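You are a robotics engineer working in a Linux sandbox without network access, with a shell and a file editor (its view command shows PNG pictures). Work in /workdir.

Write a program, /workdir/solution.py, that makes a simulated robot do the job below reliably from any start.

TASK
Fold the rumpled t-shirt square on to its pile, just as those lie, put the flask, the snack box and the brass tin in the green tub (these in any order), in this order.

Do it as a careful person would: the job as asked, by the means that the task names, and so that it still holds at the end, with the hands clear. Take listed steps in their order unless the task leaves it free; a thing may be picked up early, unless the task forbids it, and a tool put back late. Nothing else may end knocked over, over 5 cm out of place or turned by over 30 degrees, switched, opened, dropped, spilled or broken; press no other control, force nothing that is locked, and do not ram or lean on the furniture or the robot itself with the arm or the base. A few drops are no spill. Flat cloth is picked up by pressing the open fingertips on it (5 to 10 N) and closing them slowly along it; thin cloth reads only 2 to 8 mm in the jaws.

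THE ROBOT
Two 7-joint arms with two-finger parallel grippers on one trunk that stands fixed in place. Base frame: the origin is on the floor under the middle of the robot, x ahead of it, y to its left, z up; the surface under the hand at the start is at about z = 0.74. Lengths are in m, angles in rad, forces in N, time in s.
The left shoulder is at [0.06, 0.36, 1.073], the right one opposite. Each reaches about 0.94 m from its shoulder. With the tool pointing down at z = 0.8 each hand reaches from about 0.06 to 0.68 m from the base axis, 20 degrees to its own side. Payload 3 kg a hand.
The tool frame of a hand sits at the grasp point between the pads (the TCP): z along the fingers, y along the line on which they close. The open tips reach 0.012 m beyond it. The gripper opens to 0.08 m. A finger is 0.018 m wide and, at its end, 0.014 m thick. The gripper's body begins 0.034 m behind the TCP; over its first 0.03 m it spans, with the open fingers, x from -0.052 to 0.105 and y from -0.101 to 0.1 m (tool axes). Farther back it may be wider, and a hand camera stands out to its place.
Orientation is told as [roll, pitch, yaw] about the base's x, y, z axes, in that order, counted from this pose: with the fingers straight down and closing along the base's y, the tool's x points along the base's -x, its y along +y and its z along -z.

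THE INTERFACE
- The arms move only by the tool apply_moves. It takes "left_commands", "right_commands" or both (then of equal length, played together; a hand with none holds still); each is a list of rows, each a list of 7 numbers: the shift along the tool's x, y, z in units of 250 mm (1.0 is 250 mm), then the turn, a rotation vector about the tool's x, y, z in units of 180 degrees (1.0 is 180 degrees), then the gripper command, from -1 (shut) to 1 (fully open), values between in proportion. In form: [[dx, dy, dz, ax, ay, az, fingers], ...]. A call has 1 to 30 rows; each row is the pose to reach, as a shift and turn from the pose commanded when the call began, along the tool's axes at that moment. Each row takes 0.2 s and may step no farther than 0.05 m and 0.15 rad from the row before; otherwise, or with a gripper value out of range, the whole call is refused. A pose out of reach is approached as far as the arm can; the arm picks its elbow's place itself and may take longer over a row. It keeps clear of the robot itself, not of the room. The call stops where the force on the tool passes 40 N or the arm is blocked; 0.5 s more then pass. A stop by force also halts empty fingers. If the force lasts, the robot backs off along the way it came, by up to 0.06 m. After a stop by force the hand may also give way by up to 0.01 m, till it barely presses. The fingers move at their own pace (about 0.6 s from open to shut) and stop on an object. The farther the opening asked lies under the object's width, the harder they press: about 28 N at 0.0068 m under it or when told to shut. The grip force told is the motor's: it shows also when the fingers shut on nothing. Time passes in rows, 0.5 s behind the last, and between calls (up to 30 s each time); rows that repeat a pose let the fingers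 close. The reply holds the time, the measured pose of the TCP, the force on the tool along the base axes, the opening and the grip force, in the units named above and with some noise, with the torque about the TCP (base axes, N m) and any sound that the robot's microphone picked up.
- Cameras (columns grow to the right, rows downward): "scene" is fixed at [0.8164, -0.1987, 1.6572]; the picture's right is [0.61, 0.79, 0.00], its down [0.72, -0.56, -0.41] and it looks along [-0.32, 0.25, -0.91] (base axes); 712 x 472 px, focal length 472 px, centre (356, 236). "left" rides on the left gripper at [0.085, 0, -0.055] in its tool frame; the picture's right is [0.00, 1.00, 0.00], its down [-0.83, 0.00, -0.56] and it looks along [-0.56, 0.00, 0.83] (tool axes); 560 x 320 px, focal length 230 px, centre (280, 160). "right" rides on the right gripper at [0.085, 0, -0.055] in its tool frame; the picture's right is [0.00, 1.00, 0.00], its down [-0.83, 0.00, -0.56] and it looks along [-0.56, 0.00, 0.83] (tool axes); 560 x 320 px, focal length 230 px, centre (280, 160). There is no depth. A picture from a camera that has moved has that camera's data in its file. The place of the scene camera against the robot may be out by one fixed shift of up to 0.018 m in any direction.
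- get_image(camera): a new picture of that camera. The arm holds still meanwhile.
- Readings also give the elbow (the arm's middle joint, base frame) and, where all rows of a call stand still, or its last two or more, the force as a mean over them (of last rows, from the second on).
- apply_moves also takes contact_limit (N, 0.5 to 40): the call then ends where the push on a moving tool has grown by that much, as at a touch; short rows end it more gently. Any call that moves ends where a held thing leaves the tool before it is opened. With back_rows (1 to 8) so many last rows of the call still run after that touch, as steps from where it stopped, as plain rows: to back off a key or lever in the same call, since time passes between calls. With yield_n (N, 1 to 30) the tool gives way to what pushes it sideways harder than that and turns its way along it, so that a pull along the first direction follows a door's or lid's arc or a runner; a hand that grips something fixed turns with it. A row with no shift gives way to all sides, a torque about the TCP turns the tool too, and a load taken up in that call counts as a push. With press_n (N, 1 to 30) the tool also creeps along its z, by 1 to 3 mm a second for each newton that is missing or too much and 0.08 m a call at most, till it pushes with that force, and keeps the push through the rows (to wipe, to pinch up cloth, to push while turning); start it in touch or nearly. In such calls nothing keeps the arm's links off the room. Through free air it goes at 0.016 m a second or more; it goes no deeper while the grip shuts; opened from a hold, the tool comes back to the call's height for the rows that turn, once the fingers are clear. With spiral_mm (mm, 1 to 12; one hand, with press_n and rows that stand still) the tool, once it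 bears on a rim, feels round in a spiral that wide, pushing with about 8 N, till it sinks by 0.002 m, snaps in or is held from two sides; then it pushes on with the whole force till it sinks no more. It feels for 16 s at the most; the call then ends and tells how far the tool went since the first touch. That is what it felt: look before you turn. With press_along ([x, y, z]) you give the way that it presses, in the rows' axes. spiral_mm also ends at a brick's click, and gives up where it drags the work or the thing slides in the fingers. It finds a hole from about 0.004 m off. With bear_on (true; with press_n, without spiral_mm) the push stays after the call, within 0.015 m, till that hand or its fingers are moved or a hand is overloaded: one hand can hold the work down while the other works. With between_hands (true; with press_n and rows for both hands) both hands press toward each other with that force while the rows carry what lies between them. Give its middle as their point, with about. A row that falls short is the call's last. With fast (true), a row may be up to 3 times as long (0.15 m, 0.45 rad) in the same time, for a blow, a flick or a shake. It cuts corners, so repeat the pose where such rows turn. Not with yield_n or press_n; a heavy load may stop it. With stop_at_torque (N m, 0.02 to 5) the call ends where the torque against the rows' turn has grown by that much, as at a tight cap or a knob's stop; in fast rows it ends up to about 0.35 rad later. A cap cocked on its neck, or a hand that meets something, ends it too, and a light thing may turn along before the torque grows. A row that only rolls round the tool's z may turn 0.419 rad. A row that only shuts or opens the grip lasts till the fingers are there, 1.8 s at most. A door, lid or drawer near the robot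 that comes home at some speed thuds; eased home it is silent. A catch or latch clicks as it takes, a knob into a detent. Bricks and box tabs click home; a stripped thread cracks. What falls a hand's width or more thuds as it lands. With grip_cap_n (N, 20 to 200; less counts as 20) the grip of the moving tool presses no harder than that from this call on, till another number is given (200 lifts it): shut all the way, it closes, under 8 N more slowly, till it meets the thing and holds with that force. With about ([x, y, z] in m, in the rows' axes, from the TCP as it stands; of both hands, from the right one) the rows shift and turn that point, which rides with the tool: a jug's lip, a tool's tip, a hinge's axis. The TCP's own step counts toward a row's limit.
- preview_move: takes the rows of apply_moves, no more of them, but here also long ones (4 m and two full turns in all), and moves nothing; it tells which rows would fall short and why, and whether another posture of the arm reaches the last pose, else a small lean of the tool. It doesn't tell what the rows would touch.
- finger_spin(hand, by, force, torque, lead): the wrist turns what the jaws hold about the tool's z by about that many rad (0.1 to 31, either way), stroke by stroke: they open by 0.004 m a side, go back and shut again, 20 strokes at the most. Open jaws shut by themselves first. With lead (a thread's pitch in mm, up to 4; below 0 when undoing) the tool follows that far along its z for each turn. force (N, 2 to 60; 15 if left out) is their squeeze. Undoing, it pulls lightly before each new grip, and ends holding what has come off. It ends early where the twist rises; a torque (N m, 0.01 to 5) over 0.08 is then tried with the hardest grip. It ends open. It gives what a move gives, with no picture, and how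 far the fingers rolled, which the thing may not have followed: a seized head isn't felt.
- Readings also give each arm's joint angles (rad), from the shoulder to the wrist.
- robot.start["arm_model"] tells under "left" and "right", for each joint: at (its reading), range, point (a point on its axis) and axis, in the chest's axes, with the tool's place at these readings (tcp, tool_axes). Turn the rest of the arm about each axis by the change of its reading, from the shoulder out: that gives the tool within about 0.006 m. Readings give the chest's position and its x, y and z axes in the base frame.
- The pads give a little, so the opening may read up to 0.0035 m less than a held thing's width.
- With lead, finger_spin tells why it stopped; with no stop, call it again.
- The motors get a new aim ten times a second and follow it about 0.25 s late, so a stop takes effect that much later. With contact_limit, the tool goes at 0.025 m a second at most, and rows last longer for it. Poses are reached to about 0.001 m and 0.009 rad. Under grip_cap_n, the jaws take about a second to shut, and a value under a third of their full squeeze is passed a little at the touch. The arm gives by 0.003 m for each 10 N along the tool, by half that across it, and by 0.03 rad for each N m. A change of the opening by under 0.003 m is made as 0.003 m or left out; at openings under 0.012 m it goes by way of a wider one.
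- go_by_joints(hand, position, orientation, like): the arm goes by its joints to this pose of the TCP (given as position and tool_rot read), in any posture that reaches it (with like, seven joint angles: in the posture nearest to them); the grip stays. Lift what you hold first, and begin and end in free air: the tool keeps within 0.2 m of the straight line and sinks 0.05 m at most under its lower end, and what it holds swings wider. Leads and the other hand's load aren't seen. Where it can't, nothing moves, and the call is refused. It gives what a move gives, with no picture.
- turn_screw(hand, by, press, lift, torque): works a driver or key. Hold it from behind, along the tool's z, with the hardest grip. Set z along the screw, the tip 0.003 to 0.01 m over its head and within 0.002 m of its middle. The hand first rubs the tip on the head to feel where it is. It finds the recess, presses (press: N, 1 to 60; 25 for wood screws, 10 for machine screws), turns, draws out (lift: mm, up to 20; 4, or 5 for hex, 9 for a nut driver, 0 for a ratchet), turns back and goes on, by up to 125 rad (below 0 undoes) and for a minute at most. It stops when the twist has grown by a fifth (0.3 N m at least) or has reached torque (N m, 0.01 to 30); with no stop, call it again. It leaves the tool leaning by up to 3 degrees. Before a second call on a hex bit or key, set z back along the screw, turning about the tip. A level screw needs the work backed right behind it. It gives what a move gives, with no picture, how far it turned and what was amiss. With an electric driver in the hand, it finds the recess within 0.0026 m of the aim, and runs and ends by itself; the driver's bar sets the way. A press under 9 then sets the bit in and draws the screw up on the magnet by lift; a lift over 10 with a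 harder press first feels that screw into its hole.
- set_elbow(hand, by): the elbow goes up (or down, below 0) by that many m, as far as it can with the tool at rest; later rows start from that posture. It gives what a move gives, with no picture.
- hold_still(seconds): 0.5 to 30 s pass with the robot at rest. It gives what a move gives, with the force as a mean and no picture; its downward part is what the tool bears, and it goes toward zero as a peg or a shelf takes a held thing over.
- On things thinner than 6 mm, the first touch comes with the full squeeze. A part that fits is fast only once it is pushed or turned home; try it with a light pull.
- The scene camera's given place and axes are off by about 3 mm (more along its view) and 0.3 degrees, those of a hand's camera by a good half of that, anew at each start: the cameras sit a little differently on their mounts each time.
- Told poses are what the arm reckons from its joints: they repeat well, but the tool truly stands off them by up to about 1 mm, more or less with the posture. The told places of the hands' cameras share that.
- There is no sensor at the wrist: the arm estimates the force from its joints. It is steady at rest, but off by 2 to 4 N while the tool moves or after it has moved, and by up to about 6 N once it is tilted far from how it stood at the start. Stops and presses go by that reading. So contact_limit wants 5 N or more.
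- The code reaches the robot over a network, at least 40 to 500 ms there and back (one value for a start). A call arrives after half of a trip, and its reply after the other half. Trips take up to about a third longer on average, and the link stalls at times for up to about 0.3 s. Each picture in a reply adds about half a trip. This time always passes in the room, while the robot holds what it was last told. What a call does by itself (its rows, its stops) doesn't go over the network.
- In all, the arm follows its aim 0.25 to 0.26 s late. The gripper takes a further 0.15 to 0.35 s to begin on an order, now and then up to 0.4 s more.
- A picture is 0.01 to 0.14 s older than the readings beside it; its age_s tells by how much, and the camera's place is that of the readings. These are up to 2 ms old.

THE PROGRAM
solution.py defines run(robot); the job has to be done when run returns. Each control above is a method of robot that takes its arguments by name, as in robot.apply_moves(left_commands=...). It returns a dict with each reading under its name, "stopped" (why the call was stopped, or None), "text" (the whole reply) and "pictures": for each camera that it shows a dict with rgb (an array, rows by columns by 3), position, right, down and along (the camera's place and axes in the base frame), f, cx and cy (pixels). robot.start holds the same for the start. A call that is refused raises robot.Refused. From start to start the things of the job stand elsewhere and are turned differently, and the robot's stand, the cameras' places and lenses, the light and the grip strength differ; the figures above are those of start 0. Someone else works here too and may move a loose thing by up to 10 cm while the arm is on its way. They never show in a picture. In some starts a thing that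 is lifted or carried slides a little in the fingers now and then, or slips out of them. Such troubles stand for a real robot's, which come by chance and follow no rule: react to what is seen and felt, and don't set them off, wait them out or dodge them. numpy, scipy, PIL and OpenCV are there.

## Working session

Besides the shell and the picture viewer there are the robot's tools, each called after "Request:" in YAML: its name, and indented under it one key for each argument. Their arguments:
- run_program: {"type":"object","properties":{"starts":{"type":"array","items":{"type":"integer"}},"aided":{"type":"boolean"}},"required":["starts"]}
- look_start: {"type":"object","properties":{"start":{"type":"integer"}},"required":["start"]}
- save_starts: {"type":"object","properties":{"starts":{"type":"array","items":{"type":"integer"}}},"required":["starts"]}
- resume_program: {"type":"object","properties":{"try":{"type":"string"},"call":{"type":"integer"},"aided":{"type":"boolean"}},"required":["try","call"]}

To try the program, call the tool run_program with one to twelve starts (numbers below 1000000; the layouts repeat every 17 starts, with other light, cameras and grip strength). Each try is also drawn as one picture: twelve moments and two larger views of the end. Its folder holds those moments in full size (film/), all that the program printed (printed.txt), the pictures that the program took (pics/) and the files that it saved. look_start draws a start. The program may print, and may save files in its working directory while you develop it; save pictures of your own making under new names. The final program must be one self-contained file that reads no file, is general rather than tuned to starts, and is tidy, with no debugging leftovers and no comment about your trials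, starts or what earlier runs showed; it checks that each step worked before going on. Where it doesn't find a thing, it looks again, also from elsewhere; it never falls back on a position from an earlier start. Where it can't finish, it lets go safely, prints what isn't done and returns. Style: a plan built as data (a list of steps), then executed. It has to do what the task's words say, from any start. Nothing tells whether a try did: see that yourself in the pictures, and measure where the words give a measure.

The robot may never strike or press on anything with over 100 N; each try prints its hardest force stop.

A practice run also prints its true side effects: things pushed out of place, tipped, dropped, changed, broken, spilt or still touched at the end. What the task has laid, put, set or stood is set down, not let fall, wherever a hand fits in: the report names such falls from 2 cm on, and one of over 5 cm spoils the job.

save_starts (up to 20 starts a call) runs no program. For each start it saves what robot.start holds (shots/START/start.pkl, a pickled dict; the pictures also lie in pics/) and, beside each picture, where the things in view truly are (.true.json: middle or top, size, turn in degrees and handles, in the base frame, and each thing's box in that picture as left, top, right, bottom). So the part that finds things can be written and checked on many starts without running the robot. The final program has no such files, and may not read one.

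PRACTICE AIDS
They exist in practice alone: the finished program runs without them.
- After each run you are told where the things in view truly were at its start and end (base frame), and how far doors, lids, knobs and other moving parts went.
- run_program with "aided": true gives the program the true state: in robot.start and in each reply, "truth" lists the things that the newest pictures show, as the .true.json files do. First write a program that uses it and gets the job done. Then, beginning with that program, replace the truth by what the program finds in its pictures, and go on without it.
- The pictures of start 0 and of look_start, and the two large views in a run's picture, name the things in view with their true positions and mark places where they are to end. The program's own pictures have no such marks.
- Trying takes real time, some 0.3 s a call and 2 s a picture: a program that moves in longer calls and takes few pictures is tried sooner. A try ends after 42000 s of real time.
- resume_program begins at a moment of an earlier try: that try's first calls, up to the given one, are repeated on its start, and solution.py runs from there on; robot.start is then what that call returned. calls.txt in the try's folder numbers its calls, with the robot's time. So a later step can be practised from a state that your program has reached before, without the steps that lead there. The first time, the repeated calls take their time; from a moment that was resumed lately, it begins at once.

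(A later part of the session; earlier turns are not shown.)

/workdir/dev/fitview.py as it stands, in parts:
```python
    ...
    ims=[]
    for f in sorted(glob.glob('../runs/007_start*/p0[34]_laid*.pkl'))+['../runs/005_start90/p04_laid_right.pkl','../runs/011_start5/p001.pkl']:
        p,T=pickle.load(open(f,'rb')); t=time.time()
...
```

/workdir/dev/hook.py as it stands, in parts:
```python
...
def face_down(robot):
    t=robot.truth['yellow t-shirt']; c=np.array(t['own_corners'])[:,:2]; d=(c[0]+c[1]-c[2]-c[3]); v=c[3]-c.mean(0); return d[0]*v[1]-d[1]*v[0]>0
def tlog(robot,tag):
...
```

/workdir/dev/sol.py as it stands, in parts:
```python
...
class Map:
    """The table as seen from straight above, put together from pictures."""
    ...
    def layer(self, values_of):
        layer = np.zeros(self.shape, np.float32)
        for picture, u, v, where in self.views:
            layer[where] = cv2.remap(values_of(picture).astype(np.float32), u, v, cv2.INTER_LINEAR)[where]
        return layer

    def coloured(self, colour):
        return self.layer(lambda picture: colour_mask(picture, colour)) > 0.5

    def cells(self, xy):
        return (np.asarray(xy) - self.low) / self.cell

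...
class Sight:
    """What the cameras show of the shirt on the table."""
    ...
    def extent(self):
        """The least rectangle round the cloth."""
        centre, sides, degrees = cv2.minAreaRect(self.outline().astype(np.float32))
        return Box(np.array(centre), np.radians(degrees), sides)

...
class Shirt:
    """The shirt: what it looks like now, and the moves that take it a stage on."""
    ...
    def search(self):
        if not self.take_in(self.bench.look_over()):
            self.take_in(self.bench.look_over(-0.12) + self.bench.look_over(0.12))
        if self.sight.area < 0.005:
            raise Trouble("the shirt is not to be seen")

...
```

Request:
run_program:
  starts: [5,3,11,7,0,9]
  aided: true

```text
start 5: the program ran to its end; ended at 918 s after 397 calls; force stops 0; side effects: none; picture: runs/017_start5/film.png
truly, at the start (base frame, m): yellow t-shirt middle [0.497, -0.245, 0.766], its own corners (two of the hem, then the upper outer ends) [[0.515, -0.251, 0.741], [0.479, -0.194, 0.741], [0.456, -0.159, 0.745], [0.565, -0.317, 0.741]], the middle of its top edge [0.493, -0.13, 0.741], 24% lying open; flask middle [0.333, 0.144, 0.807], turned 19.0 degrees; school basket top [0.487, 0.232, 0.745], turned 4.0 degrees; snack box middle [0.389, -0.044, 0.758], turned -123.0 degrees; brass tin middle [0.733, -0.047, 0.762], turned -88.0 degrees; green tub middle [0.487, 0.232, 0.765], turned 4.0 degrees; folded yellow t-shirt middle [0.491, -0.555, 0.771], turned -89.0 degrees
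truly, at the end (base frame, m): yellow t-shirt middle [0.476, 0.001, 0.75], its own corners (two of the hem, then the upper outer ends) [[0.592, -0.164, 0.742], [0.456, -0.224, 0.744], [0.515, 0.041, 0.742], [0.602, 0.123, 0.744]], the middle of its top edge [0.387, 0.205, 0.771], 59% lying open; flask middle [0.84, -0.404, 0.812], turned 53.0 degrees; snack box middle [0.759, -0.414, 0.763], turned -180.0 degrees; brass tin middle [0.826, -0.484, 0.767], turned -90.0 degrees; folded yellow t-shirt middle [0.491, -0.555, 0.771], turned -89.0 degrees; folded yellow t-shirt middle [0.49, -0.563, 0.75], turned -91.0 degrees; green tub middle [0.793, -0.439, 0.765], turned 90.0 degrees
an arm was stopped on its way
Not done: spread and double the shirt (time limit)
Not done: fetch the pile ('spread and double the shirt' has to come first)
Not done: fold the shirt on to the pile ('fetch the pile' has to come first)
Not done: put the tub back (the shirt lies where the tub stood)

start 3: the program ran to its end; ended at 1030 s after 431 calls; force stops 0; side effects: none; picture: runs/017_start3/film.png
truly, at the start (base frame, m): yellow t-shirt middle [0.62, -0.268, 0.766], its own corners (two of the hem, then the upper outer ends) [[0.638, -0.271, 0.741], [0.592, -0.222, 0.741], [0.563, -0.192, 0.745], [0.7, -0.325, 0.741]], the middle of its top edge [0.594, -0.156, 0.741], 24% lying open; flask middle [0.406, 0.26, 0.807], turned 123.0 degrees; school basket top [0.557, 0.04, 0.745], turned -177.0 degrees; snack box middle [0.401, 0.111, 0.758], turned 69.0 degrees; brass tin middle [0.749, -0.051, 0.762], turned -110.0 degrees; folded yellow t-shirt middle [0.541, -0.605, 0.771], turned -89.0 degrees; folded yellow t-shirt middle [0.54, -0.613, 0.75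], turned -91.0 degrees; green tub middle [0.557, 0.04, 0.765], turned -177.0 degrees
truly, at the end (base frame, m): yellow t-shirt middle [0.586, -0.02, 0.749], its own corners (two of the hem, then the upper outer ends) [[0.384, -0.123, 0.748], [0.362, 0.039, 0.741], [0.615, 0.083, 0.741], [0.713, -0.174, 0.743]], the middle of its top edge [0.776, 0.045, 0.744], 70% lying open; flask middle [0.898, -0.484, 0.812], turned 157.0 degrees; school basket top [0.847, -0.52, 0.745], turned -90.0 degrees; snack box middle [0.813, -0.497, 0.763], turned 0.0 degrees; brass tin middle [0.361, 0.005, 0.764], turned -110.0 degrees; folded yellow t-shirt middle [0.541, -0.605, 0.771], turned -89.0 degrees; folded yellow t-shirt middle [0.54, -0.613, 0.75], turned -91.0 degrees
Not done: spread and double the shirt (time limit)
Not done: fetch the pile ('spread and double the shirt' has to come first)
Not done: fold the shirt on to the pile ('fetch the pile' has to come first)
Not done: put the tub back (the shirt lies where the tub stood)
Not done: put the brass tin in the tub (the brass tin is not to be seen)

start 11: the program ran to its end; ended at 1080 s after 491 calls; force stops 0; side effects: none; picture: runs/017_start11/film.png
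truly, at the start (base frame, m): yellow t-shirt middle [0.653, -0.319, 0.766], its own corners (two of the hem, then the upper outer ends) [[0.672, -0.32, 0.741], [0.621, -0.276, 0.741], [0.589, -0.249, 0.745], [0.739, -0.367, 0.741]], the middle of its top edge [0.615, -0.21, 0.741], 24% lying open; flask middle [0.411, -0.135, 0.807], turned 118.0 degrees; school basket top [0.604, 0.049, 0.745], turned -84.0 degrees; snack box middle [0.416, -0.008, 0.758], turned 171.0 degrees; brass tin middle [0.834, -0.154, 0.762], turned -19.0 degrees; green tub middle [0.604, 0.049, 0.765], turned -84.0 degrees; folded yellow t-shirt middle [0.591, -0.705, 0.771], turned -89.0 degrees; folded yellow t-shirt middle [0.59, -0.714, 0.75], turned -91.0 degrees
truly, at the end (base frame, m): yellow t-shirt middle [0.449, 0.009, 0.75], its own corners (two of the hem, then the upper outer ends) [[0.543, -0.157, 0.742], [0.498, -0.182, 0.742], [0.5, 0.067, 0.741], [0.543, 0.084, 0.747]], the middle of its top edge [0.401, 0.117, 0.75], 54% lying open; flask middle [0.821, -0.553, 0.812], turned 118.0 degrees; snack box middle [0.833, -0.636, 0.763], turned -90.0 degrees; brass tin middle [0.416, 0.251, 0.762], turned -67.0 degrees
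Not done: spread and double the shirt (time limit)
Not done: fetch the pile ('spread and double the shirt' has to come first)
Not done: fold the shirt on to the pile ('fetch the pile' has to come first)
Not done: put the tub back (the shirt lies where the tub stood)
Not done: put the brass tin in the tub (the brass tin did not get to its place)

start 7: the program ran to its end; ended at 632 s after 284 calls; force stops 0; side effects: tee pile was pushed out of place; picture: runs/017_start7/film.png
truly, at the start (base frame, m): yellow t-shirt middle [0.443, -0.406, 0.766], its own corners (two of the hem, then the upper outer ends) [[0.461, -0.411, 0.741], [0.422, -0.357, 0.741], [0.397, -0.323, 0.745], [0.515, -0.474, 0.741]], the middle of its top edge [0.432, -0.292, 0.741], 24% lying open; flask middle [0.398, 0.18, 0.807], turned 69.0 degrees; school basket top [0.431, 0.002, 0.745], turned 168.0 degrees; snack box middle [0.313, -0.227, 0.758], turned -90.0 degrees; brass tin middle [0.65, -0.011, 0.762], turned 97.0 degrees; green tub middle [0.431, 0.002, 0.765], turned 168.0 degrees; folded yellow t-shirt middle [0.441, -0.705, 0.771], turned -89.0 degrees
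truly, at the end (base frame, m): yellow t-shirt middle [0.398, -0.18, 0.778], its own corners (two of the hem, then the upper outer ends) [[0.296, -0.162, 0.757], [0.331, -0.035, 0.751], [0.413, -0.055, 0.783], [0.465, -0.215, 0.817]], the middle of its top edge [0.53, -0.224, 0.752], 47% lying open; folded yellow t-shirt middle [0.425, -0.13, 0.771], turned -85.0 degrees; folded yellow t-shirt middle [0.428, -0.131, 0.75], turned -88.0 degrees
Not done: fold the shirt on to the pile (the shirt was not laid on the pile)
Not done: put the pile back (an arm was stopped on its way)
Not done: put the tub back (the shirt lies where the tub stood)
Not done: put the snack box in the tub (the right arm could not take up its posture)
Not done: put the brass tin in the tub (the right arm could not take up its posture)
Not done: put the flask in the tub (the right arm could not take up its posture)

start 0: the program ran to its end; ended at 586 s after 319 calls; force stops 0; side effects: none; picture: runs/017_start0/film.png
truly, at the start (base frame, m): yellow t-shirt middle [0.65, -0.335, 0.766], its own corners (two of the hem, then the upper outer ends) [[0.665, -0.347, 0.741], [0.648, -0.282, 0.741], [0.637, -0.241, 0.745], [0.693, -0.424, 0.741]], the middle of its top edge [0.681, -0.225, 0.741], 24% lying open; flask middle [0.537, 0.175, 0.807], turned 142.0 degrees; school basket top [0.685, 0.001, 0.745], turned -160.0 degrees; snack box middle [0.515, 0.029, 0.758], turned 6.0 degrees; brass tin middle [0.657, 0.203, 0.762], turned 45.0 degrees; green tub middle [0.685, 0.001, 0.765], turned -160.0 degrees
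truly, at the end (base frame, m): yellow t-shirt middle [0.65, -0.335, 0.766], its own corners (two of the hem, then the upper outer ends) [[0.665, -0.347, 0.741], [0.648, -0.282, 0.741], [0.637, -0.241, 0.745], [0.693, -0.424, 0.741]], the middle of its top edge [0.681, -0.225, 0.741], 24% lying open; flask middle [0.827, -0.37, 0.807], turned 145.0 degrees; school basket top [0.071, -0.844, 0.005], turned 44.0 degrees; snack box middle [0.523, -0.676, 0.758], turned 10.0 degrees
no safe way to carry the snack box
the tub is not to be seen
no safe way to carry the snack box
the tub is not to be seen
Not done: make room (still in the way: snack box, tub)
Not done: spread and double the shirt ('make room' has to come first)
Not done: fetch the pile ('spread and double the shirt' has to come first)
Not done: fold the shirt on to the pile ('fetch the pile' has to come first)
Not done: put the tub back (the tub is not to be seen)
Not done: put the snack box in the tub (the tub is not to be seen)
Not done: put the brass tin in the tub (the tub is not to be seen)
Not done: put the flask in the tub (the tub is not to be seen)

start 9: the program ran to its end; ended at 766 s after 355 calls; force stops 0; side effects: none; picture: runs/017_start9/film.png
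truly, at the start (base frame, m): yellow t-shirt middle [0.547, -0.424, 0.766], its own corners (two of the hem, then the upper outer ends) [[0.564, -0.432, 0.741], [0.535, -0.371, 0.741], [0.516, -0.334, 0.745], [0.607, -0.503, 0.741]], the middle of its top edge [0.556, -0.309, 0.741], 24% lying open; flask middle [0.546, -0.174, 0.807], turned -6.0 degrees; school basket top [0.416, 0.075, 0.745], turned 171.0 degrees; snack box middle [0.347, -0.253, 0.758], turned 57.0 degrees; brass tin middle [0.644, -0.095, 0.762], turned 102.0 degrees; green tub middle [0.416, 0.075, 0.765], turned 171.0 degrees; folded yellow t-shirt middle [0.491, -0.755, 0.771], turned -89.0 degrees; folded yellow t-shirt middle [0.49, -0.763, 0.75], turned -91.0 degrees
truly, at the end (base frame, m): yellow t-shirt middle [0.436, 0.011, 0.752], its own corners (two of the hem, then the upper outer ends) [[0.471, -0.182, 0.747], [0.472, -0.169, 0.752], [0.43, 0.135, 0.777], [0.547, 0.095, 0.743]], the middle of its top edge [0.377, 0.199, 0.765], 41% lying open; flask middle [0.778, -0.408, 0.812], turned -7.0 degrees; snack box middle [0.789, -0.492, 0.763], turned -90.0 degrees; brass tin middle [0.852, -0.428, 0.767], turned 17.0 degrees; green tub middle [0.812, -0.459, 0.765], turned 180.0 degrees
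Not done: spread and double the shirt (time limit)
Not done: fetch the pile ('spread and double the shirt' has to come first)
Not done: fold the shirt on to the pile ('fetch the pile' has to come first)
Not done: put the tub back (the shirt lies where the tub stood)
```

```bash
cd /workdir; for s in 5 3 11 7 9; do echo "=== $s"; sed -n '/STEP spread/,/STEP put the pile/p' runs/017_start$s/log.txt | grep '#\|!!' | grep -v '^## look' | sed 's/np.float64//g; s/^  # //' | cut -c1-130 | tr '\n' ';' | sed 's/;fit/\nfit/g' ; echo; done
```

```text
=== 5
## STEP spread and double the shirt
fit ('FLAT', [0.289, -0.241], (0.0), (0.268), 'area 0.034');hem None;pinch True;lowest [0.583, -0.154, 0.978];catch True;lay True
fit ('FLAT', [0.539, -0.201], (2.2), (0.439), 'area 0.056');hem None;spread_by_sleeves False;pinch True;lowest [0.654, -0.23, 1.006];lowest [0.653, -0.249, 1.002];lowest [0.625, -0.27, 1.006];lowest [0.616, -0.239, 1.0];catch False;lay True
fit ('FLAT', [0.389, -0.288], (0.0), (0.345), 'area 0.044');hem None;spread_by_sleeves False;pinch True;lowest [0.522, -0.075, 1.028];catch True;lay True
fit ('FLAT', [0.365, 0.172], (-1.15), (0.681), 'area 0.088');hem None;pinch True;spread_by_sleeves True
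fit ('FLAT', [0.439, 0.149], (0.0), (0.317), 'area 0.040');hem None;pinch True;lowest [0.507, -0.088, 1.02];catch True;lay True;## TROUBLE time limit;## STEP put the pile back;
=== 3
## STEP spread and double the shirt
fit ('FLAT', [0.408, -0.266], (0.0), (0.262), 'area 0.033');hem None;pinch True;lowest [0.599, -0.183, 1.002];lowest [0.538, -0.119, 1.004];catch True;lay True
fit ('FLAT', [0.386, -0.226], (1.19), (0.592), 'area 0.077');hem [[0.633, 0.038], [0.386, 0.21]];pinch True;lay True;spread_by_hem True
fit ('FLAT', [0.37, -0.014], (-0.01), (0.821), 'area 0.104');hem [[0.778, -0.16], [0.777, 0.137]];pinch True;lay True;spread_by_hem True
fit ('FLAT', [0.343, -0.018], (-0.08), (0.719), 'area 0.091');pinch True;lowest [0.59, -0.171, 1.02];catch True;lay True
fit ('FLAT', [0.319, 0.17], (-1.02), (0.52), 'area 0.066');hem None;pinch True;spread_by_sleeves True
fit ('FLAT', [0.448, 0.152], (0.0), (0.231), 'area 0.029');hem None;pinch True;lowest [0.521, -0.131, 1.004];catch True;lay True
fit ('FLAT', [0.372, 0.174], (-1.09), (0.604), 'area 0.078');hem [[0.426, -0.258], [0.639, -0.092]];pinch True;lay True;spread_by_hem True;## TROUBLE time limit;## STEP put the pile back;
=== 11
## STEP spread and double the shirt
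fit ('FLAT', [0.445, -0.319], (0.0), (0.267), 'area 0.034');hem None;pinch True;lowest [0.627, -0.24, 1.008];lowest [0.626, -0.228, 1.01];lowest [0.613, -0.217, 1.0];lowest [0.604, -0.205, 1.0];catch False;lay True
fit ('FLAT', [0.355, -0.277], (0.0), (0.31), 'area 0.039');hem None;spread_by_sleeves False;pinch True;lowest [0.628, -0.209, 1.012];lowest [0.59, -0.167, 1.012];lowest [0.627, -0.208, 1.012];lowest [0.626, -0.207, 1.012];catch False;lay True
fit ('FLAT', [0.353, -0.285], (0.0), (0.318), 'area 0.040');hem None;spread_by_sleeves False;pinch True;lowest [0.605, -0.109, 1.082];catch True;lay True
fit ('FLAT', [0.402, 0.178], (-1.18), (0.479), 'area 0.061');hem [[0.413, -0.234], [0.634, -0.02]];pinch True;lay True;spread_by_hem True
fit ('FLAT', [0.538, -0.244], (1.57), (0.637), 'area 0.081');hem None;pinch True;lowest [0.526, -0.116, 0.996];catch True;lay True;## TROUBLE time limit;## STEP put the pile back;
=== 7
## STEP spread and double the shirt
fit ('FLAT', [0.235, -0.407], (0.0), (0.26), 'area 0.033');hem None;pinch True;lowest [0.543, -0.103, 1.05];catch True;lay True
fit ('FLAT', [0.438, -0.24], (1.37), (0.626), 'area 0.081');hem [[0.614, 0.054], [0.363, 0.181]];pinch True;lay True;spread_by_hem True
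fit ('FLAT', [0.799, -0.047], (3.06), (0.899), 'area 0.117');collar 0.028 [0.799, -0.048];pinch True;lay True;double True
fit ('DBL', [0.563, 0.007], (1.54), (0.952), 'area 0.067');collar 0.049 [0.573, 0.01];## STEP fetch the pile;see ('pile', [0.44, -0.707], (0.02));see ('pile', [0.424, -0.13], (0.08));## STEP fold the shirt on to the pile
fit ('DBL', [0.565, 0.006], (1.56), (0.953), 'area 0.067');collar 0.046 [0.572, 0.011];pinch True;261 t=600.0/3784 lay<g 30 |l 0.338 -0.308 0.885 F1 -1 -1.6 w2.8 g8 |r 0.499 -0.308 0.873 F-1 1 -0.1 w3.7 g14 !! ['left hand out of;262 t=601.0/3817 let_go<lay 3 |l 0.339 -0.308 0.880 F1 1 -0.6 w2.8 g7 |r 0.500 -0.308 0.872 F0 -1 -0.7 w3.7 g13 !! ['left hand out;264 t=603.7/3866 let_go<lay 2 |l 0.339 -0.308 0.887 F0 2 -1.5 w49.9 g0 |r 0.500 -0.308 0.912 F0 1 -1.5 w49.9 g0 !! ['left hand out;lay False;## TROUBLE the shirt was not laid on the pile;## STEP put the pile back;
=== 9
## STEP spread and double the shirt
fit ('FLAT', [0.338, -0.421], (0.0), (0.259), 'area 0.033');hem None;pinch True;lowest [0.592, -0.148, 1.0];lowest [0.625, -0.185, 0.996];lowest [0.58, -0.134, 1.0];catch True;lay True
fit ('FLAT', [0.545, -0.194], (2.25), (0.367), 'area 0.047');hem None;spread_by_sleeves False;pinch True;lowest [0.599, -0.14, 0.982];catch True;178 t=369.8/3174 lay<g 30 |l 0.570 0.217 0.892 F-1 -1 -1.7 w1.8 g45 |r 0.570 -0.257 0.892 F2 0 0.6 w0.0 g35 !! ['stopped in row 27;lay False
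fit ('FLAT', [0.738, -0.086], (2.36), (0.42), 'area 0.053');hem None;spread_by_sleeves False;pinch True;lowest [0.583, -0.085, 1.028];catch True;lay True
fit ('FLAT', [0.503, 0.171], (-2.12), (0.43), 'area 0.055');hem None;spread_by_sleeves False;pinch True;lowest [0.607, -0.116, 1.014];lowest [0.608, -0.113, 1.014];catch True;lay True
fit ('FLAT', [0.373, -0.232], (1.18), (0.404), 'area 0.051');hem None;spread_by_sleeves False;pinch True;lowest [0.623, -0.153, 1.027];lowest [0.571, -0.108, 1.029];catch True;lay True;## TROUBLE time limit;## STEP put the pile back;
```

```bash
cd /workdir; cat dev/hems.py dev/pv.py; grep -n 'PIC\|## look' runs/017_start5/log.txt | sed -n '22,60p' | cut -c1-170
```

```text
import sys; sys.path.insert(0,'/workdir/dev')
from looks import *
import glob
def sets(args):
    for a in args:
        if a.endswith('.pkl'):
            for f in sorted(glob.glob('/workdir/runs/'+a)): yield f[18:-4],[pickle.load(open(f,'rb'))]
        else:
            d,_,sel=a.partition(':'); LL=looks('/workdir/runs/'+d)[0]
            for i in ([int(c,36) for c in sel] or range(len(LL))):
                if i<len(LL): yield f'{d[4:]}#{i}',LL[i]
if __name__=='__main__':
  ims=[]; cell=float(sys.argv[2]); R=.3
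  for tag,L in sets(sys.argv[3:]):
    c=np.array([t for t in L[-1][1] if t['name']=='yellow t-shirt'][0]['centre'][:2])
    S=Sight([l[0] for l in L],c-[.33,.3],c+[.33,.3],[]); c=S.extent().centre; h=S.hem(); im=tile(L,tag,c-R,c+R,cell); m=Map([],c-R,c+R,cell)
    P=lambda q:tuple((np.array(m.shape)-m.cells(q))[::-1].astype(int).tolist())
    if h is not None: cv2.line(im,P(h[0]),P(h[1]),(0,255,0))
    (f,a),(d,b)=S.fit(FLAT),S.fit(DOUBLED)
    if max(a,b)>.75: cv2.polylines(im,[np.int32([P(q) for q in (f.place(FLAT) if a>b else d.place(DOUBLED))])],True,(255,0,255))
    cv2.putText(im,'flat %.2f dbl %.2f'%(a,b),(2,im.shape[0]-4),0,.38,(255,255,255)); n=int(.6/cell)-1; ims.append(im[:n,:n])
  cols=int(sys.argv[1])
  while len(ims)%cols: ims.append(ims[0]*0)
  cv2.imwrite('/workdir/view/a.png',np.vstack([np.hstack(ims[i:i+cols]) for i in range(0,len(ims),cols)]))
import sys,pickle,cv2,numpy as np
# pv.py scale cols run idx[:x0,y0,x1,y1] ...   raw pictures -> view/a.png
sc,cols=float(sys.argv[1]),int(sys.argv[2]); ims=[]; crop=None
for a in sys.argv[3:]:
    if '_start' in a: run=a; continue
    if a.startswith('c'): crop=list(map(int,a[1:].split(','))) if len(a)>1 else None; continue
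    im=pickle.load(open(f'/workdir/runs/{run}/p{int(a):03d}.pkl','rb'))[0]['rgb'][:,:,::-1]
    if crop: im=im[crop[1]:crop[3],crop[0]:crop[2]]
    im=np.clip(im*min(2,110/max(1,im.mean())),0,255).astype(np.uint8)
    im=cv2.resize(im,None,fx=sc,fy=sc,interpolation=cv2.INTER_CUBIC if sc>1 else cv2.INTER_AREA); cv2.putText(im,run.replace('_start','s')+' '+a,(3,12),0,.4,(0,0,255)); ims.append(im)
H=max(i.shape[0] for i in ims);W=max(i.shape[1] for i in ims); o=np.zeros(((len(ims)+cols-1)//cols*H,cols*W,3),np.uint8)
for k,i in enumerate(ims): o[k//cols*H:k//cols*H+i.shape[0],k%cols*W:k%cols*W+i.shape[1]]=i
cv2.imwrite('/workdir/view/a.png',o)
145:114 PIC p022 right aim_again<carry<bring
158:126 PIC p023 right look_down<see<g
165:130 PIC p024 right look_down<look<_l
167:132 PIC p025 right look_down<look<_l
168:## look down=True (0.515 -0.251 0.741) (0.479 -0.194 0.741) (0.456 -0.159 0.745) (0.565 -0.317 0.741) (0.493 -0.130 0.741) 0.813
184:144 PIC p026 left catch<g<hang_and_spread
186:146 PIC p027 left catch<g<hang_and_spread
188:148 PIC p028 left catch<g<hang_and_spread
202:158 PIC p029 right look_down<look<_l
204:160 PIC p030 right look_down<look<_l
205:## look down=False (0.462 0.145 0.753) (0.436 0.142 0.746) (0.557 -0.106 0.746) (0.576 -0.110 0.741) (0.412 -0.257 0.745) 0.781
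223:173 PIC p031 left catch<g<hang_and_spread
225:175 PIC p032 left catch<g<hang_and_spread
227:177 PIC p033 left catch<g<hang_and_spread
233:182 PIC p034 left catch<g<hang_and_spread
235:184 PIC p035 left catch<g<hang_and_spread
237:186 PIC p036 left catch<g<hang_and_spread
243:191 PIC p037 left catch<g<hang_and_spread
245:193 PIC p038 left catch<g<hang_and_spread
247:195 PIC p039 left catch<g<hang_and_spread
253:200 PIC p040 left catch<g<hang_and_spread
255:202 PIC p041 left catch<g<hang_and_spread
257:204 PIC p042 left catch<g<hang_and_spread
272:215 PIC p043 right look_down<look<_l
274:217 PIC p044 right look_down<look<_l
275:## look down=False (0.583 -0.342 0.751) (0.468 -0.316 0.755) (0.717 -0.214 0.765) (0.539 -0.246 0.741) (0.710 -0.201 0.748) 0.82
291:228 PIC p045 left catch<g<hang_and_spread
293:230 PIC p046 left catch<g<hang_and_spread
295:232 PIC p047 left catch<g<hang_and_spread
309:242 PIC p048 right look_down<look<_l
311:244 PIC p049 right look_down<look<_l
312:## look down=True (0.583 -0.161 0.742) (0.458 -0.222 0.744) (0.475 0.052 0.751) (0.581 0.121 0.742) (0.370 0.193 0.750) 0.784
333:259 PIC p050 right look_down<look<_l
335:261 PIC p051 right look_down<look<_l
336:## look down=True (0.696 0.065 0.742) (0.565 0.092 0.744) (0.615 0.233 0.741) (0.729 0.129 0.759) (0.661 0.214 0.824) 0.852
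351:272 PIC p052 left catch<g<hang_and_spread
353:274 PIC p053 left catch<g<hang_and_spread
355:276 PIC p054 left catch<g<hang_and_spread
374:286 PIC p055 right look_down<see<g
```

```bash
cd /workdir; cat > dev/st.py <<'E'
"""st.py cols cell RUN[:idx] ... : ortho views of every Shirt.look, with true corners (1,2 hem; A,B sleeves; N neck)"""
import sys,re,pickle; sys.path.insert(0,'/workdir/dev')
from sol import *
def looks(run):
    out=[]; cur=[]
    for l in open(f'/workdir/runs/{run}/log.txt'):
        m=re.search(r'PIC (p\d+) \w+ (\S+)',l)
        if m and ('<look<' in m[2] or 'search' in m[2]): cur.append(m[1])
        if l.startswith('## look'): out.append(cur); cur=[]
    return [[pickle.load(open(f'/workdir/runs/{run}/{p}.pkl','rb')) for p in c] for c in out if c]
def shirt(L): return [t for t in L[-1][1] if t['name']=='yellow t-shirt'][0]
def tile(L,tag,cell,R=.29,marks=True):
    t=shirt(L); pics=[l[0] for l in L]; c=np.array(t['centre'][:2]); c=Sight(pics,c-.33,c+.33,[]).extent().centre
    m=Map(pics,c-R,c+R,cell); im=np.stack([m.layer(lambda p:p['rgb'][...,k]) for k in(2,1,0)],-1)
    y=m.coloured('yellow'); im=np.ascontiguousarray(np.clip(im*205/np.percentile(im[y][:,2],90),0,255).astype(np.uint8)[::-1,::-1])
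    P=lambda q:tuple((np.array(m.shape)-m.cells(q[:2]))[::-1].astype(int).tolist())
    if marks:
      for n,q in zip('12BAN',t['own_corners']+[t['neck']]): cv2.circle(im,P(q),2,(0,0,255),-1); cv2.putText(im,n,P(q),0,.4,(255,255,255))
    cv2.putText(im,tag,(2,11),0,.4,(255,255,255)); n=int(2*R/cell)-1; return im[:n,:n],P
def montage(ims,cols):
    while len(ims)%cols: ims.append(ims[0]*0)
    cv2.imwrite('/workdir/view/a.png',np.vstack([np.hstack(ims[i:i+cols]) for i in range(0,len(ims),cols)]))
def sets(args):
    for a in args:
        d,_,sel=a.partition(':'); LL=looks(d)
        for i in ([int(c,36) for c in sel] or range(1,len(LL))): yield f"{d.replace('_start','s')}#{i}",LL[i]
if __name__=='__main__':
    montage([tile(L,tag,float(sys.argv[2]))[0] for tag,L in sets(sys.argv[3:])],int(sys.argv[1]))
E
cat src/[0-9]*.py > dev/sol.py; python3 dev/st.py 6 .0022 017_start5 017_start3 017_start11 017_start7 017_start9
```

```text
(no output)
```

View /workdir/view/a.png

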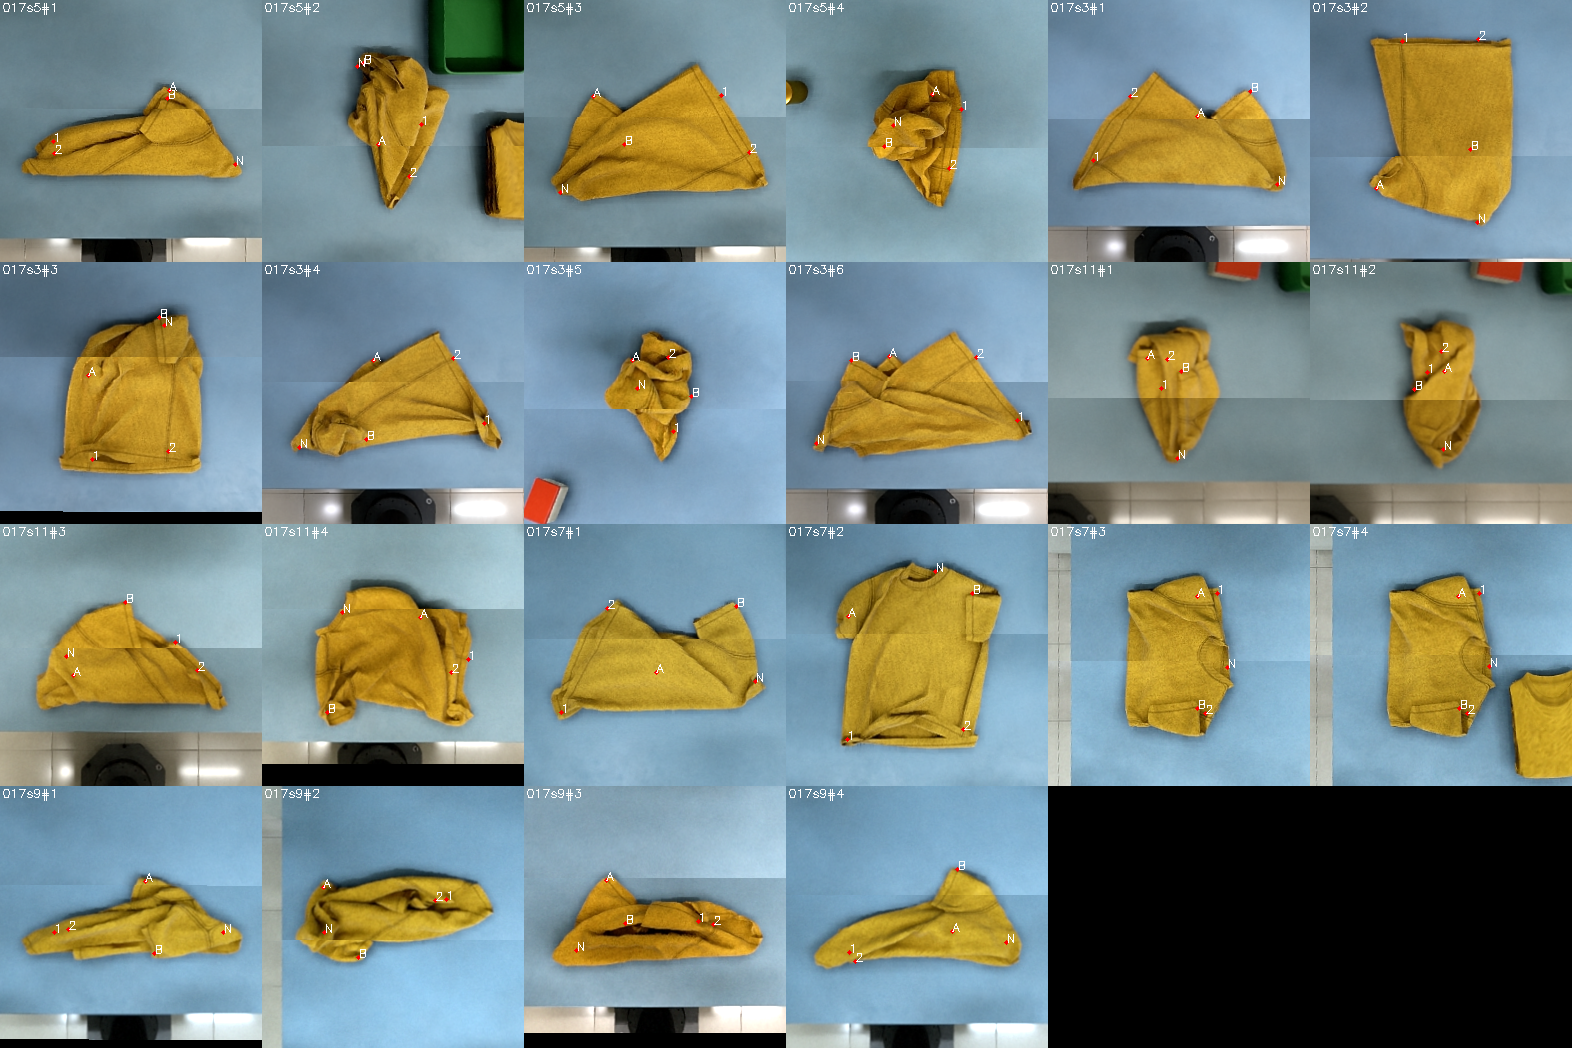

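```bash
cd /workdir; python3 dev/st.py 3 .0007 017_start5:0 017_start3:0 017_start11:0 >/dev/null; python3 - <<'E'
import cv2
im=cv2.imread('/workdir/view/a.png'); n=im.shape[0]; c=int(n*.2)
import numpy as np
cv2.imwrite('/workdir/view/a.png',np.hstack([im[c:n-c,k*n+c:(k+1)*n-c] for k in range(3)]))
E
grep -n '!!' runs/017_start7/log.txt | cut -c1-260 | head -8; grep -h -A3 '^26[01]' runs/017_start7/calls.txt | cut -c1-300; echo; grep -n -B3 -A12 'spread_by_sleeves True' runs/017_start5/log.txt | head -0; sed -n '313,331p' runs/017_start5/log.txt | cut -c1-200
```

```text
76:59 t=120.9/224 carry<bring 3 |r 0.325 -0.228 0.778 F-0 0 1.9 w80.0 g0 !! ['stopped in row 3 (right hand): the force on the tool changed by as much as was asked; the ']
154:122 t=258.6/511 carry<bring 30 |r 0.468 -0.092 0.868 F1 0 0.6 w0.0 g30 !! ['heard: thud', 'stopped in row 12 (right hand): the held thing left the tool; the commanded pose is now th']
179:143 t=304.7/645 carry<bring 1 |r 0.644 -0.440 0.767 F2 -1 1.5 w4.0 g39 !! ['stopped in row 1 (right hand): the force on the tool changed by as much as was asked; the ']
345:261 t=600.0/3784 lay<g 30 |l 0.338 -0.308 0.885 F1 -1 -1.6 w2.8 g8 |r 0.499 -0.308 0.873 F-1 1 -0.1 w3.7 g14 !! ['left hand out of reach, approached as far as the arm can: row 17 (row 17: the arm would me']
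346:262 t=601.0/3817 let_go<lay 3 |l 0.339 -0.308 0.880 F1 1 -0.6 w2.8 g7 |r 0.500 -0.308 0.872 F0 -1 -0.7 w3.7 g13 !! ['left hand out of reach, approached as far as the arm can: row 2 (row 2: the arm would meet', 'right hand out of reach, approached as far as
348:264 t=603.7/3866 let_go<lay 2 |l 0.339 -0.308 0.887 F0 2 -1.5 w49.9 g0 |r 0.500 -0.308 0.912 F0 1 -1.5 w49.9 g0 !! ['left hand out of reach, approached as far as the arm can: row 1 (row 1: the arm would meet']
353:265 t=605.6/3872 go_home<begin 17 |l 0.338 -0.308 0.913 F0 -0 0.4 w49.9 g0 |r 0.501 -0.308 0.941 F-1 -1 -0.9 w49.9 g0 !! ['left hand out of reach, approached as far as the arm can: row 1 (row 1: the arm would meet']
354:266 t=606.5/3876 go_home<begin 17 |l 0.339 -0.307 0.919 F0 1 1.0 w49.9 g0 !! ['left hand out of reach, approached as far as the arm can: row 1 (row 1: the arm would meet']
260 594.7 s apply_moves
261 600.0 s apply_moves
262 601.0 s apply_moves
263 602.7 s apply_moves
264 603.7 s apply_moves

  # fit ('FLAT', [0.365, 0.172], np.float64(-1.15), np.float64(0.681), 'area 0.088')
  # hem None
  choice 1.9 {'left': [0.18, 0.0, 0.0], 'right': [1.39, 0.0, 0.0]}
245 t=559.2/4590 go_home<begin 10 |r 0.501 -0.340 1.030 F0 1 1.4 w79.6 g0
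246 t=561.7/4595 take_posture<enter J |l 0.500 0.340 1.030 F-1 -2 1.0 w20.5 g0
247 t=565.1/4601 take_posture<enter 13 |r 0.501 -0.340 1.030 F1 -0 1.6 w79.6 g0
248 t=568.8/4607 enter<begin 11 |l 0.396 0.184 0.825 F0 1 1.9 w30.4 g0 |r 0.620 -0.104 0.825 F2 0 0.6 w30.1 g0
249 t=570.5/4620 pinch<g 5 |l 0.397 0.183 0.756 F-2 -0 6.5 w30.4 g0 |r 0.620 -0.103 0.755 F0 0 1.5 w30.1 g0
250 t=571.4/4629 pinch<g 1 |l 0.397 0.183 0.756 F-2 1 7.7 w30.4 g0 |r 0.620 -0.103 0.755 F-1 0 5.0 w30.1 g0
251 t=577.1/4705 pinch<g 1 |l 0.397 0.183 0.756 F1 -1 8.4 w3.1 g13 |r 0.621 -0.103 0.755 F-1 0 3.9 w1.3 g1
  # pinch True
252 t=580.8/4745 lift<handle 15 |l 0.660 0.164 1.122 F0 -3 -0.4 w2.9 g13 |r 0.660 -0.204 1.123 F-0 1 1.0 w0.0 g34
253 t=583.4/4777 let_go<lift 6 |l 0.660 0.164 0.873 F0 -0 -0.2 w2.9 g13 |r 0.659 -0.204 0.872 F1 0 0.0 w0.0 g34
254 t=585.9/4809 let_go<lift 1 |l 0.660 0.164 0.872 F0 -2 0.2 w49.9 g0 |r 0.659 -0.204 0.873 F1 0 -0.1 w49.5 g0
255 t=587.8/4814 let_go<lift 2 |l 0.660 0.164 0.952 F-0 -0 1.0 w49.9 g0 |r 0.661 -0.204 0.952 F1 2 1.0 w49.5 g0
  # spread_by_sleeves True
  choice 0.6 {'right': [3.14, 0.43, -0.0]}
256 t=590.8/4820 go_home<begin 7 |l 0.500 0.340 1.030 F0 -0 -0.3 w49.9 g0 |r 0.500 -0.340 1.030 F0 -0 -0.2 w49.5 g0
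257 t=594.8/4826 take_posture<enter J |r 0.501 -0.340 1.030 F1 1 -0.9 w49.5 g0
```

View /workdir/view/a.png

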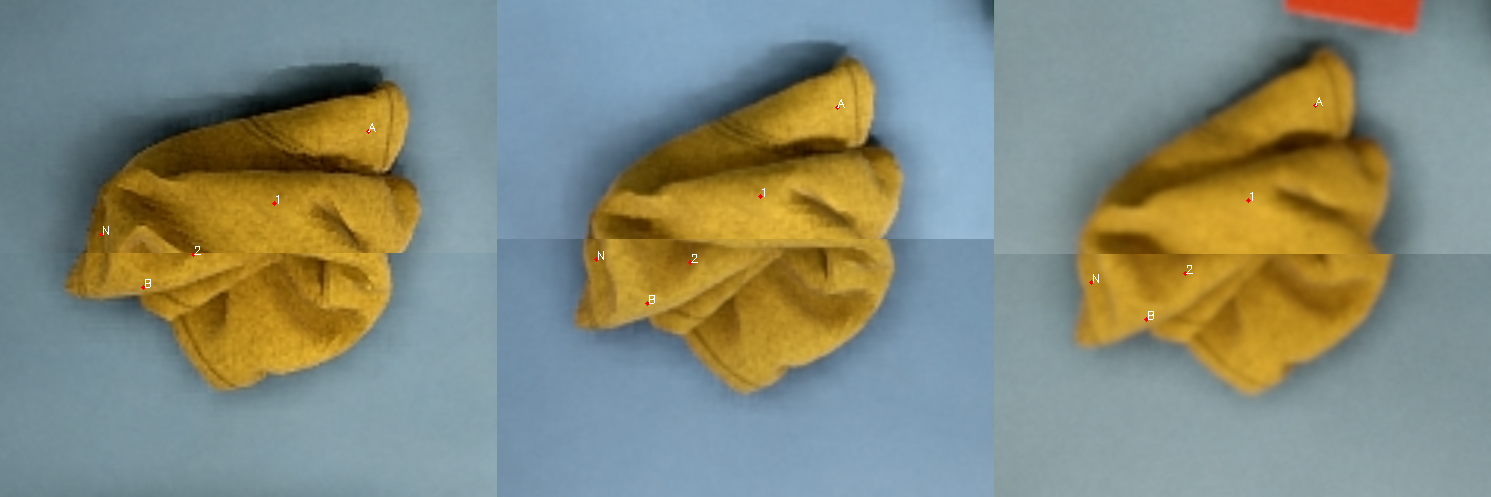

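```bash
cd /workdir; cat dev/looks.py | head -40; python3 - <<'E'
import sys; sys.path.insert(0,'/workdir/dev')
import looks as LK, st, numpy as np
ims=[]
for d in ['005_start73','005_start90','005_start56','006_start5','006_start22','006_start39','007_start5','007_start22','007_start39','007_start56']:
    try: LL=LK.looks('/workdir/runs/'+d)[0]
    except Exception as e: print(d,e); continue
    for i,L in enumerate(LL):
        try:
            t=st.shirt(L)
            if t['top_z']<.8: ims.append(st.tile(L,f"{d.replace('_start','s')}#{i}",.0026)[0])
        except Exception as e: print(d,i,repr(e))
print(len(ims)); st.montage(ims[:28],7)
E
```

```text
import sys,re,pickle,numpy as np,cv2
from sol import *
def looks(d):
    out=[];cur=[]
    for l in open(d+'/log.txt'):
        m=re.match(r'\d+ PIC (p\d+) (\w+) (.*)',l)
        if m and m[3].startswith('look_down<look') and 'survey' not in m[3] and 'see' not in m[3]: cur.append(m[1])
        elif cur and (l.startswith('##') or 'pinch' in l or 'see' in l): out.append(cur); cur=[]
    return [[pickle.load(open(f'{d}/{p}.pkl','rb')) for p in c] for c in out],out
def tile(L,tag,lo=(.24,-.38),hi=(.94,.32),cell=.0028):
    m=Map([l[0] for l in L],lo,hi,cell); im=np.stack([m.layer(lambda p:p['rgb'][...,k]) for k in(2,1,0)],-1)
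    im=np.clip(im*(130/max(1,im[m.seen].mean()))*.8,0,255).astype(np.uint8)[::-1,::-1].copy()
    t=[t for t in L[-1][1] if t['name']=='yellow t-shirt']
    if t:
        for n,q in zip(['1','2','B','A','n'],t[0]['own_corners']+[t[0]['neck']]):
            c=np.array(m.shape)-m.cells(q[:2]); cv2.putText(im,n,(int(c[1])-3,int(c[0])+3),0,.35,(0,0,255))
    cv2.putText(im,tag,(2,10),0,.35,(255,255,255)); return im
if __name__=='__main__':
    rows=[]
    for d in sys.argv[2:]:
        d,_,sel=d.partition(':'); LL,N=looks('/workdir/runs/'+d); idx=[int(c) for c in sel] or range(len(LL))
        rows+=[tile(LL[i],f'{d[4:]} #{i} {N[i][0]}') for i in idx if i<len(LL)]
    cols=int(sys.argv[1])
    while len(rows)%cols: rows.append(rows[0]*0)
    cv2.imwrite('/workdir/view/a.png',np.vstack([np.hstack(rows[i:i+cols]) for i in range(0,len(rows),cols)]))
0Traceback (most recent call last):
  File "<stdin>", line 12, in <module>
  File "/workdir/dev/st.py", line 22, in montage
    cv2.imwrite('/workdir/view/a.png',np.vstack([np.hstack(ims[i:i+cols]) for i in range(0,len(ims),cols)]))
                                      ~~~~~~~~~^^^^^^^^^^^^^^^^^^^^^^^^^^^^^^^^^^^^^^^^^^^^^^^^^^^^^^^^^^^^
    return _nx.concatenate(arrs, 0, dtype=dtype, casting=casting)
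           ~~~~~~~~~~~~~~~^^^^^^^^^^^^^^^^^^^^^^^^^^^^^^^^^^^^^^^
ValueError: need at least one array to concatenate
```

View /workdir/view/a.png

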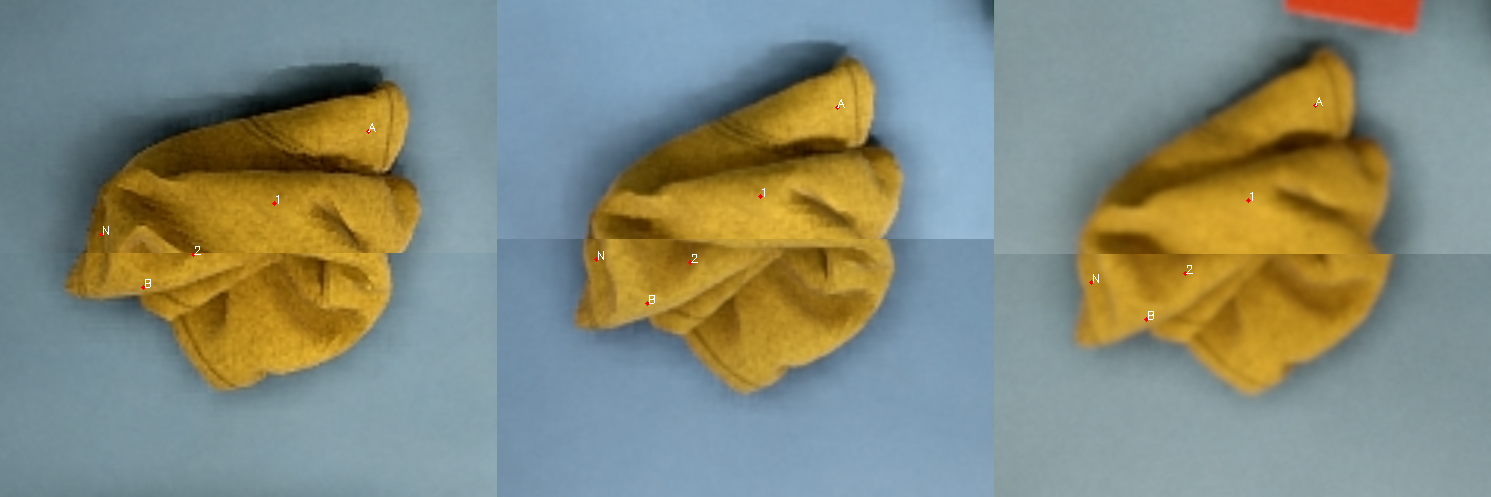

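```bash
cd /workdir; for d in 005_start73 005_start90 006_start5 007_start5 007_start56 013_start5 013_start22; do echo $d: $(ls runs/$d | grep pkl | tr '\n' ' ' | cut -c1-260); done; cat dev/top.py | head -30
```

```text
005_start73: p01_hang_left.pkl p02_held_scene.pkl p03_laid_right.pkl
005_start90: p01_hang_left.pkl p02_wedge_left.pkl p03_held_scene.pkl p04_laid_right.pkl
006_start5:
007_start5: p01_hang_left.pkl p02_hang_left.pkl p03_laid1_right.pkl p04_laid2_right.pkl
007_start56: p01_hang_left.pkl p02_hang_left.pkl p03_laid1_right.pkl p04_laid2_right.pkl p05_collar_right.pkl
013_start5: p001.pkl p002.pkl p003.pkl p004.pkl p005.pkl p006.pkl p007.pkl p008.pkl p009.pkl p010.pkl p011.pkl p012.pkl p013.pkl p014.pkl p015.pkl p016.pkl p017.pkl p018.pkl p019.pkl p020.pkl p021.pkl p022.pkl p023.pkl p024.pkl p025.pkl p026.pkl p027.pkl p028.pkl p029.pkl
013_start22: p001.pkl p002.pkl p003.pkl p004.pkl p005.pkl p006.pkl p007.pkl p008.pkl p009.pkl p010.pkl p011.pkl p012.pkl p013.pkl p014.pkl p015.pkl p016.pkl p017.pkl p018.pkl p019.pkl p020.pkl p021.pkl p022.pkl p023.pkl p024.pkl p025.pkl p026.pkl p027.pkl p028.pkl p029.pkl
import sys,pickle,cv2,numpy as np
sys.path.insert(0,'/workdir/dev')
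from ortho import ortho
# top.py out x0 x1 y0 y1 res cols z files
out=sys.argv[1]; x0,x1,y0,y1,res=map(float,sys.argv[2:7]); cols=int(sys.argv[7]); z=float(sys.argv[8]); ims=[]
for f in sys.argv[9:]:
    p,t=pickle.load(open(f,'rb')); im=ortho(p,x0,x1,y0,y1,res,z)[:,:,::-1].copy()
    for x in np.arange(np.ceil(x0/.05)*.05,x1,.05):
        r=int((x1-x)/res); cv2.line(im,(0,r),(6,r),(255,255,255)); cv2.putText(im,f'{x:.2f}',(8,r+4),0,.33,(255,255,255))
    for y in np.arange(np.ceil(y0/.05)*.05,y1,.05):
        c=int((y1-y)/res); cv2.line(im,(c,0),(c,6),(255,255,255)); cv2.putText(im,f'{y:.2f}',(c-14,16),0,.33,(255,255,255))
    for s in t or []:
        if s['name']=='yellow t-shirt':
            for q in s['own_corners']+[s['neck']]: cv2.circle(im,(int((y1-q[1])/res),int((x1-q[0])/res)),2,(0,0,255),-1)
    cv2.putText(im,f.replace('runs/','')[:-4],(40,im.shape[0]-6),0,.4,(0,0,255)); ims.append(im)
while len(ims)%cols: ims.append(ims[0]*0)
cv2.imwrite(out,np.vstack([np.hstack(ims[i:i+cols]) for i in range(0,len(ims),cols)]))
```

```bash
cd /workdir; python3 - <<'E'
import sys,glob,pickle; sys.path.insert(0,'/workdir/dev')
import st, numpy as np, cv2
ims=[]
for f in sorted(glob.glob('runs/00[5-7]*/*laid*pkl')):
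    L=[pickle.load(open(f,'rb'))]
    try: ims.append(st.tile(L,f[5:-10].replace('_start','s'),.0024)[0])
    except Exception as e: print(f,repr(e))
n=ims[0].shape[0]
for f in sorted(glob.glob('runs/00[57]*/p01_hang_left.pkl')):
    im=pickle.load(open(f,'rb'))[0]['rgb'][:,120:440,::-1]; im=cv2.resize(np.clip(im*1.3,0,255).astype(np.uint8),(n,n)); cv2.putText(im,f[5:16],(2,11),0,.4,(0,0,255)); ims.append(im)
st.montage(ims,6)
E
```

```text
(no output)
```

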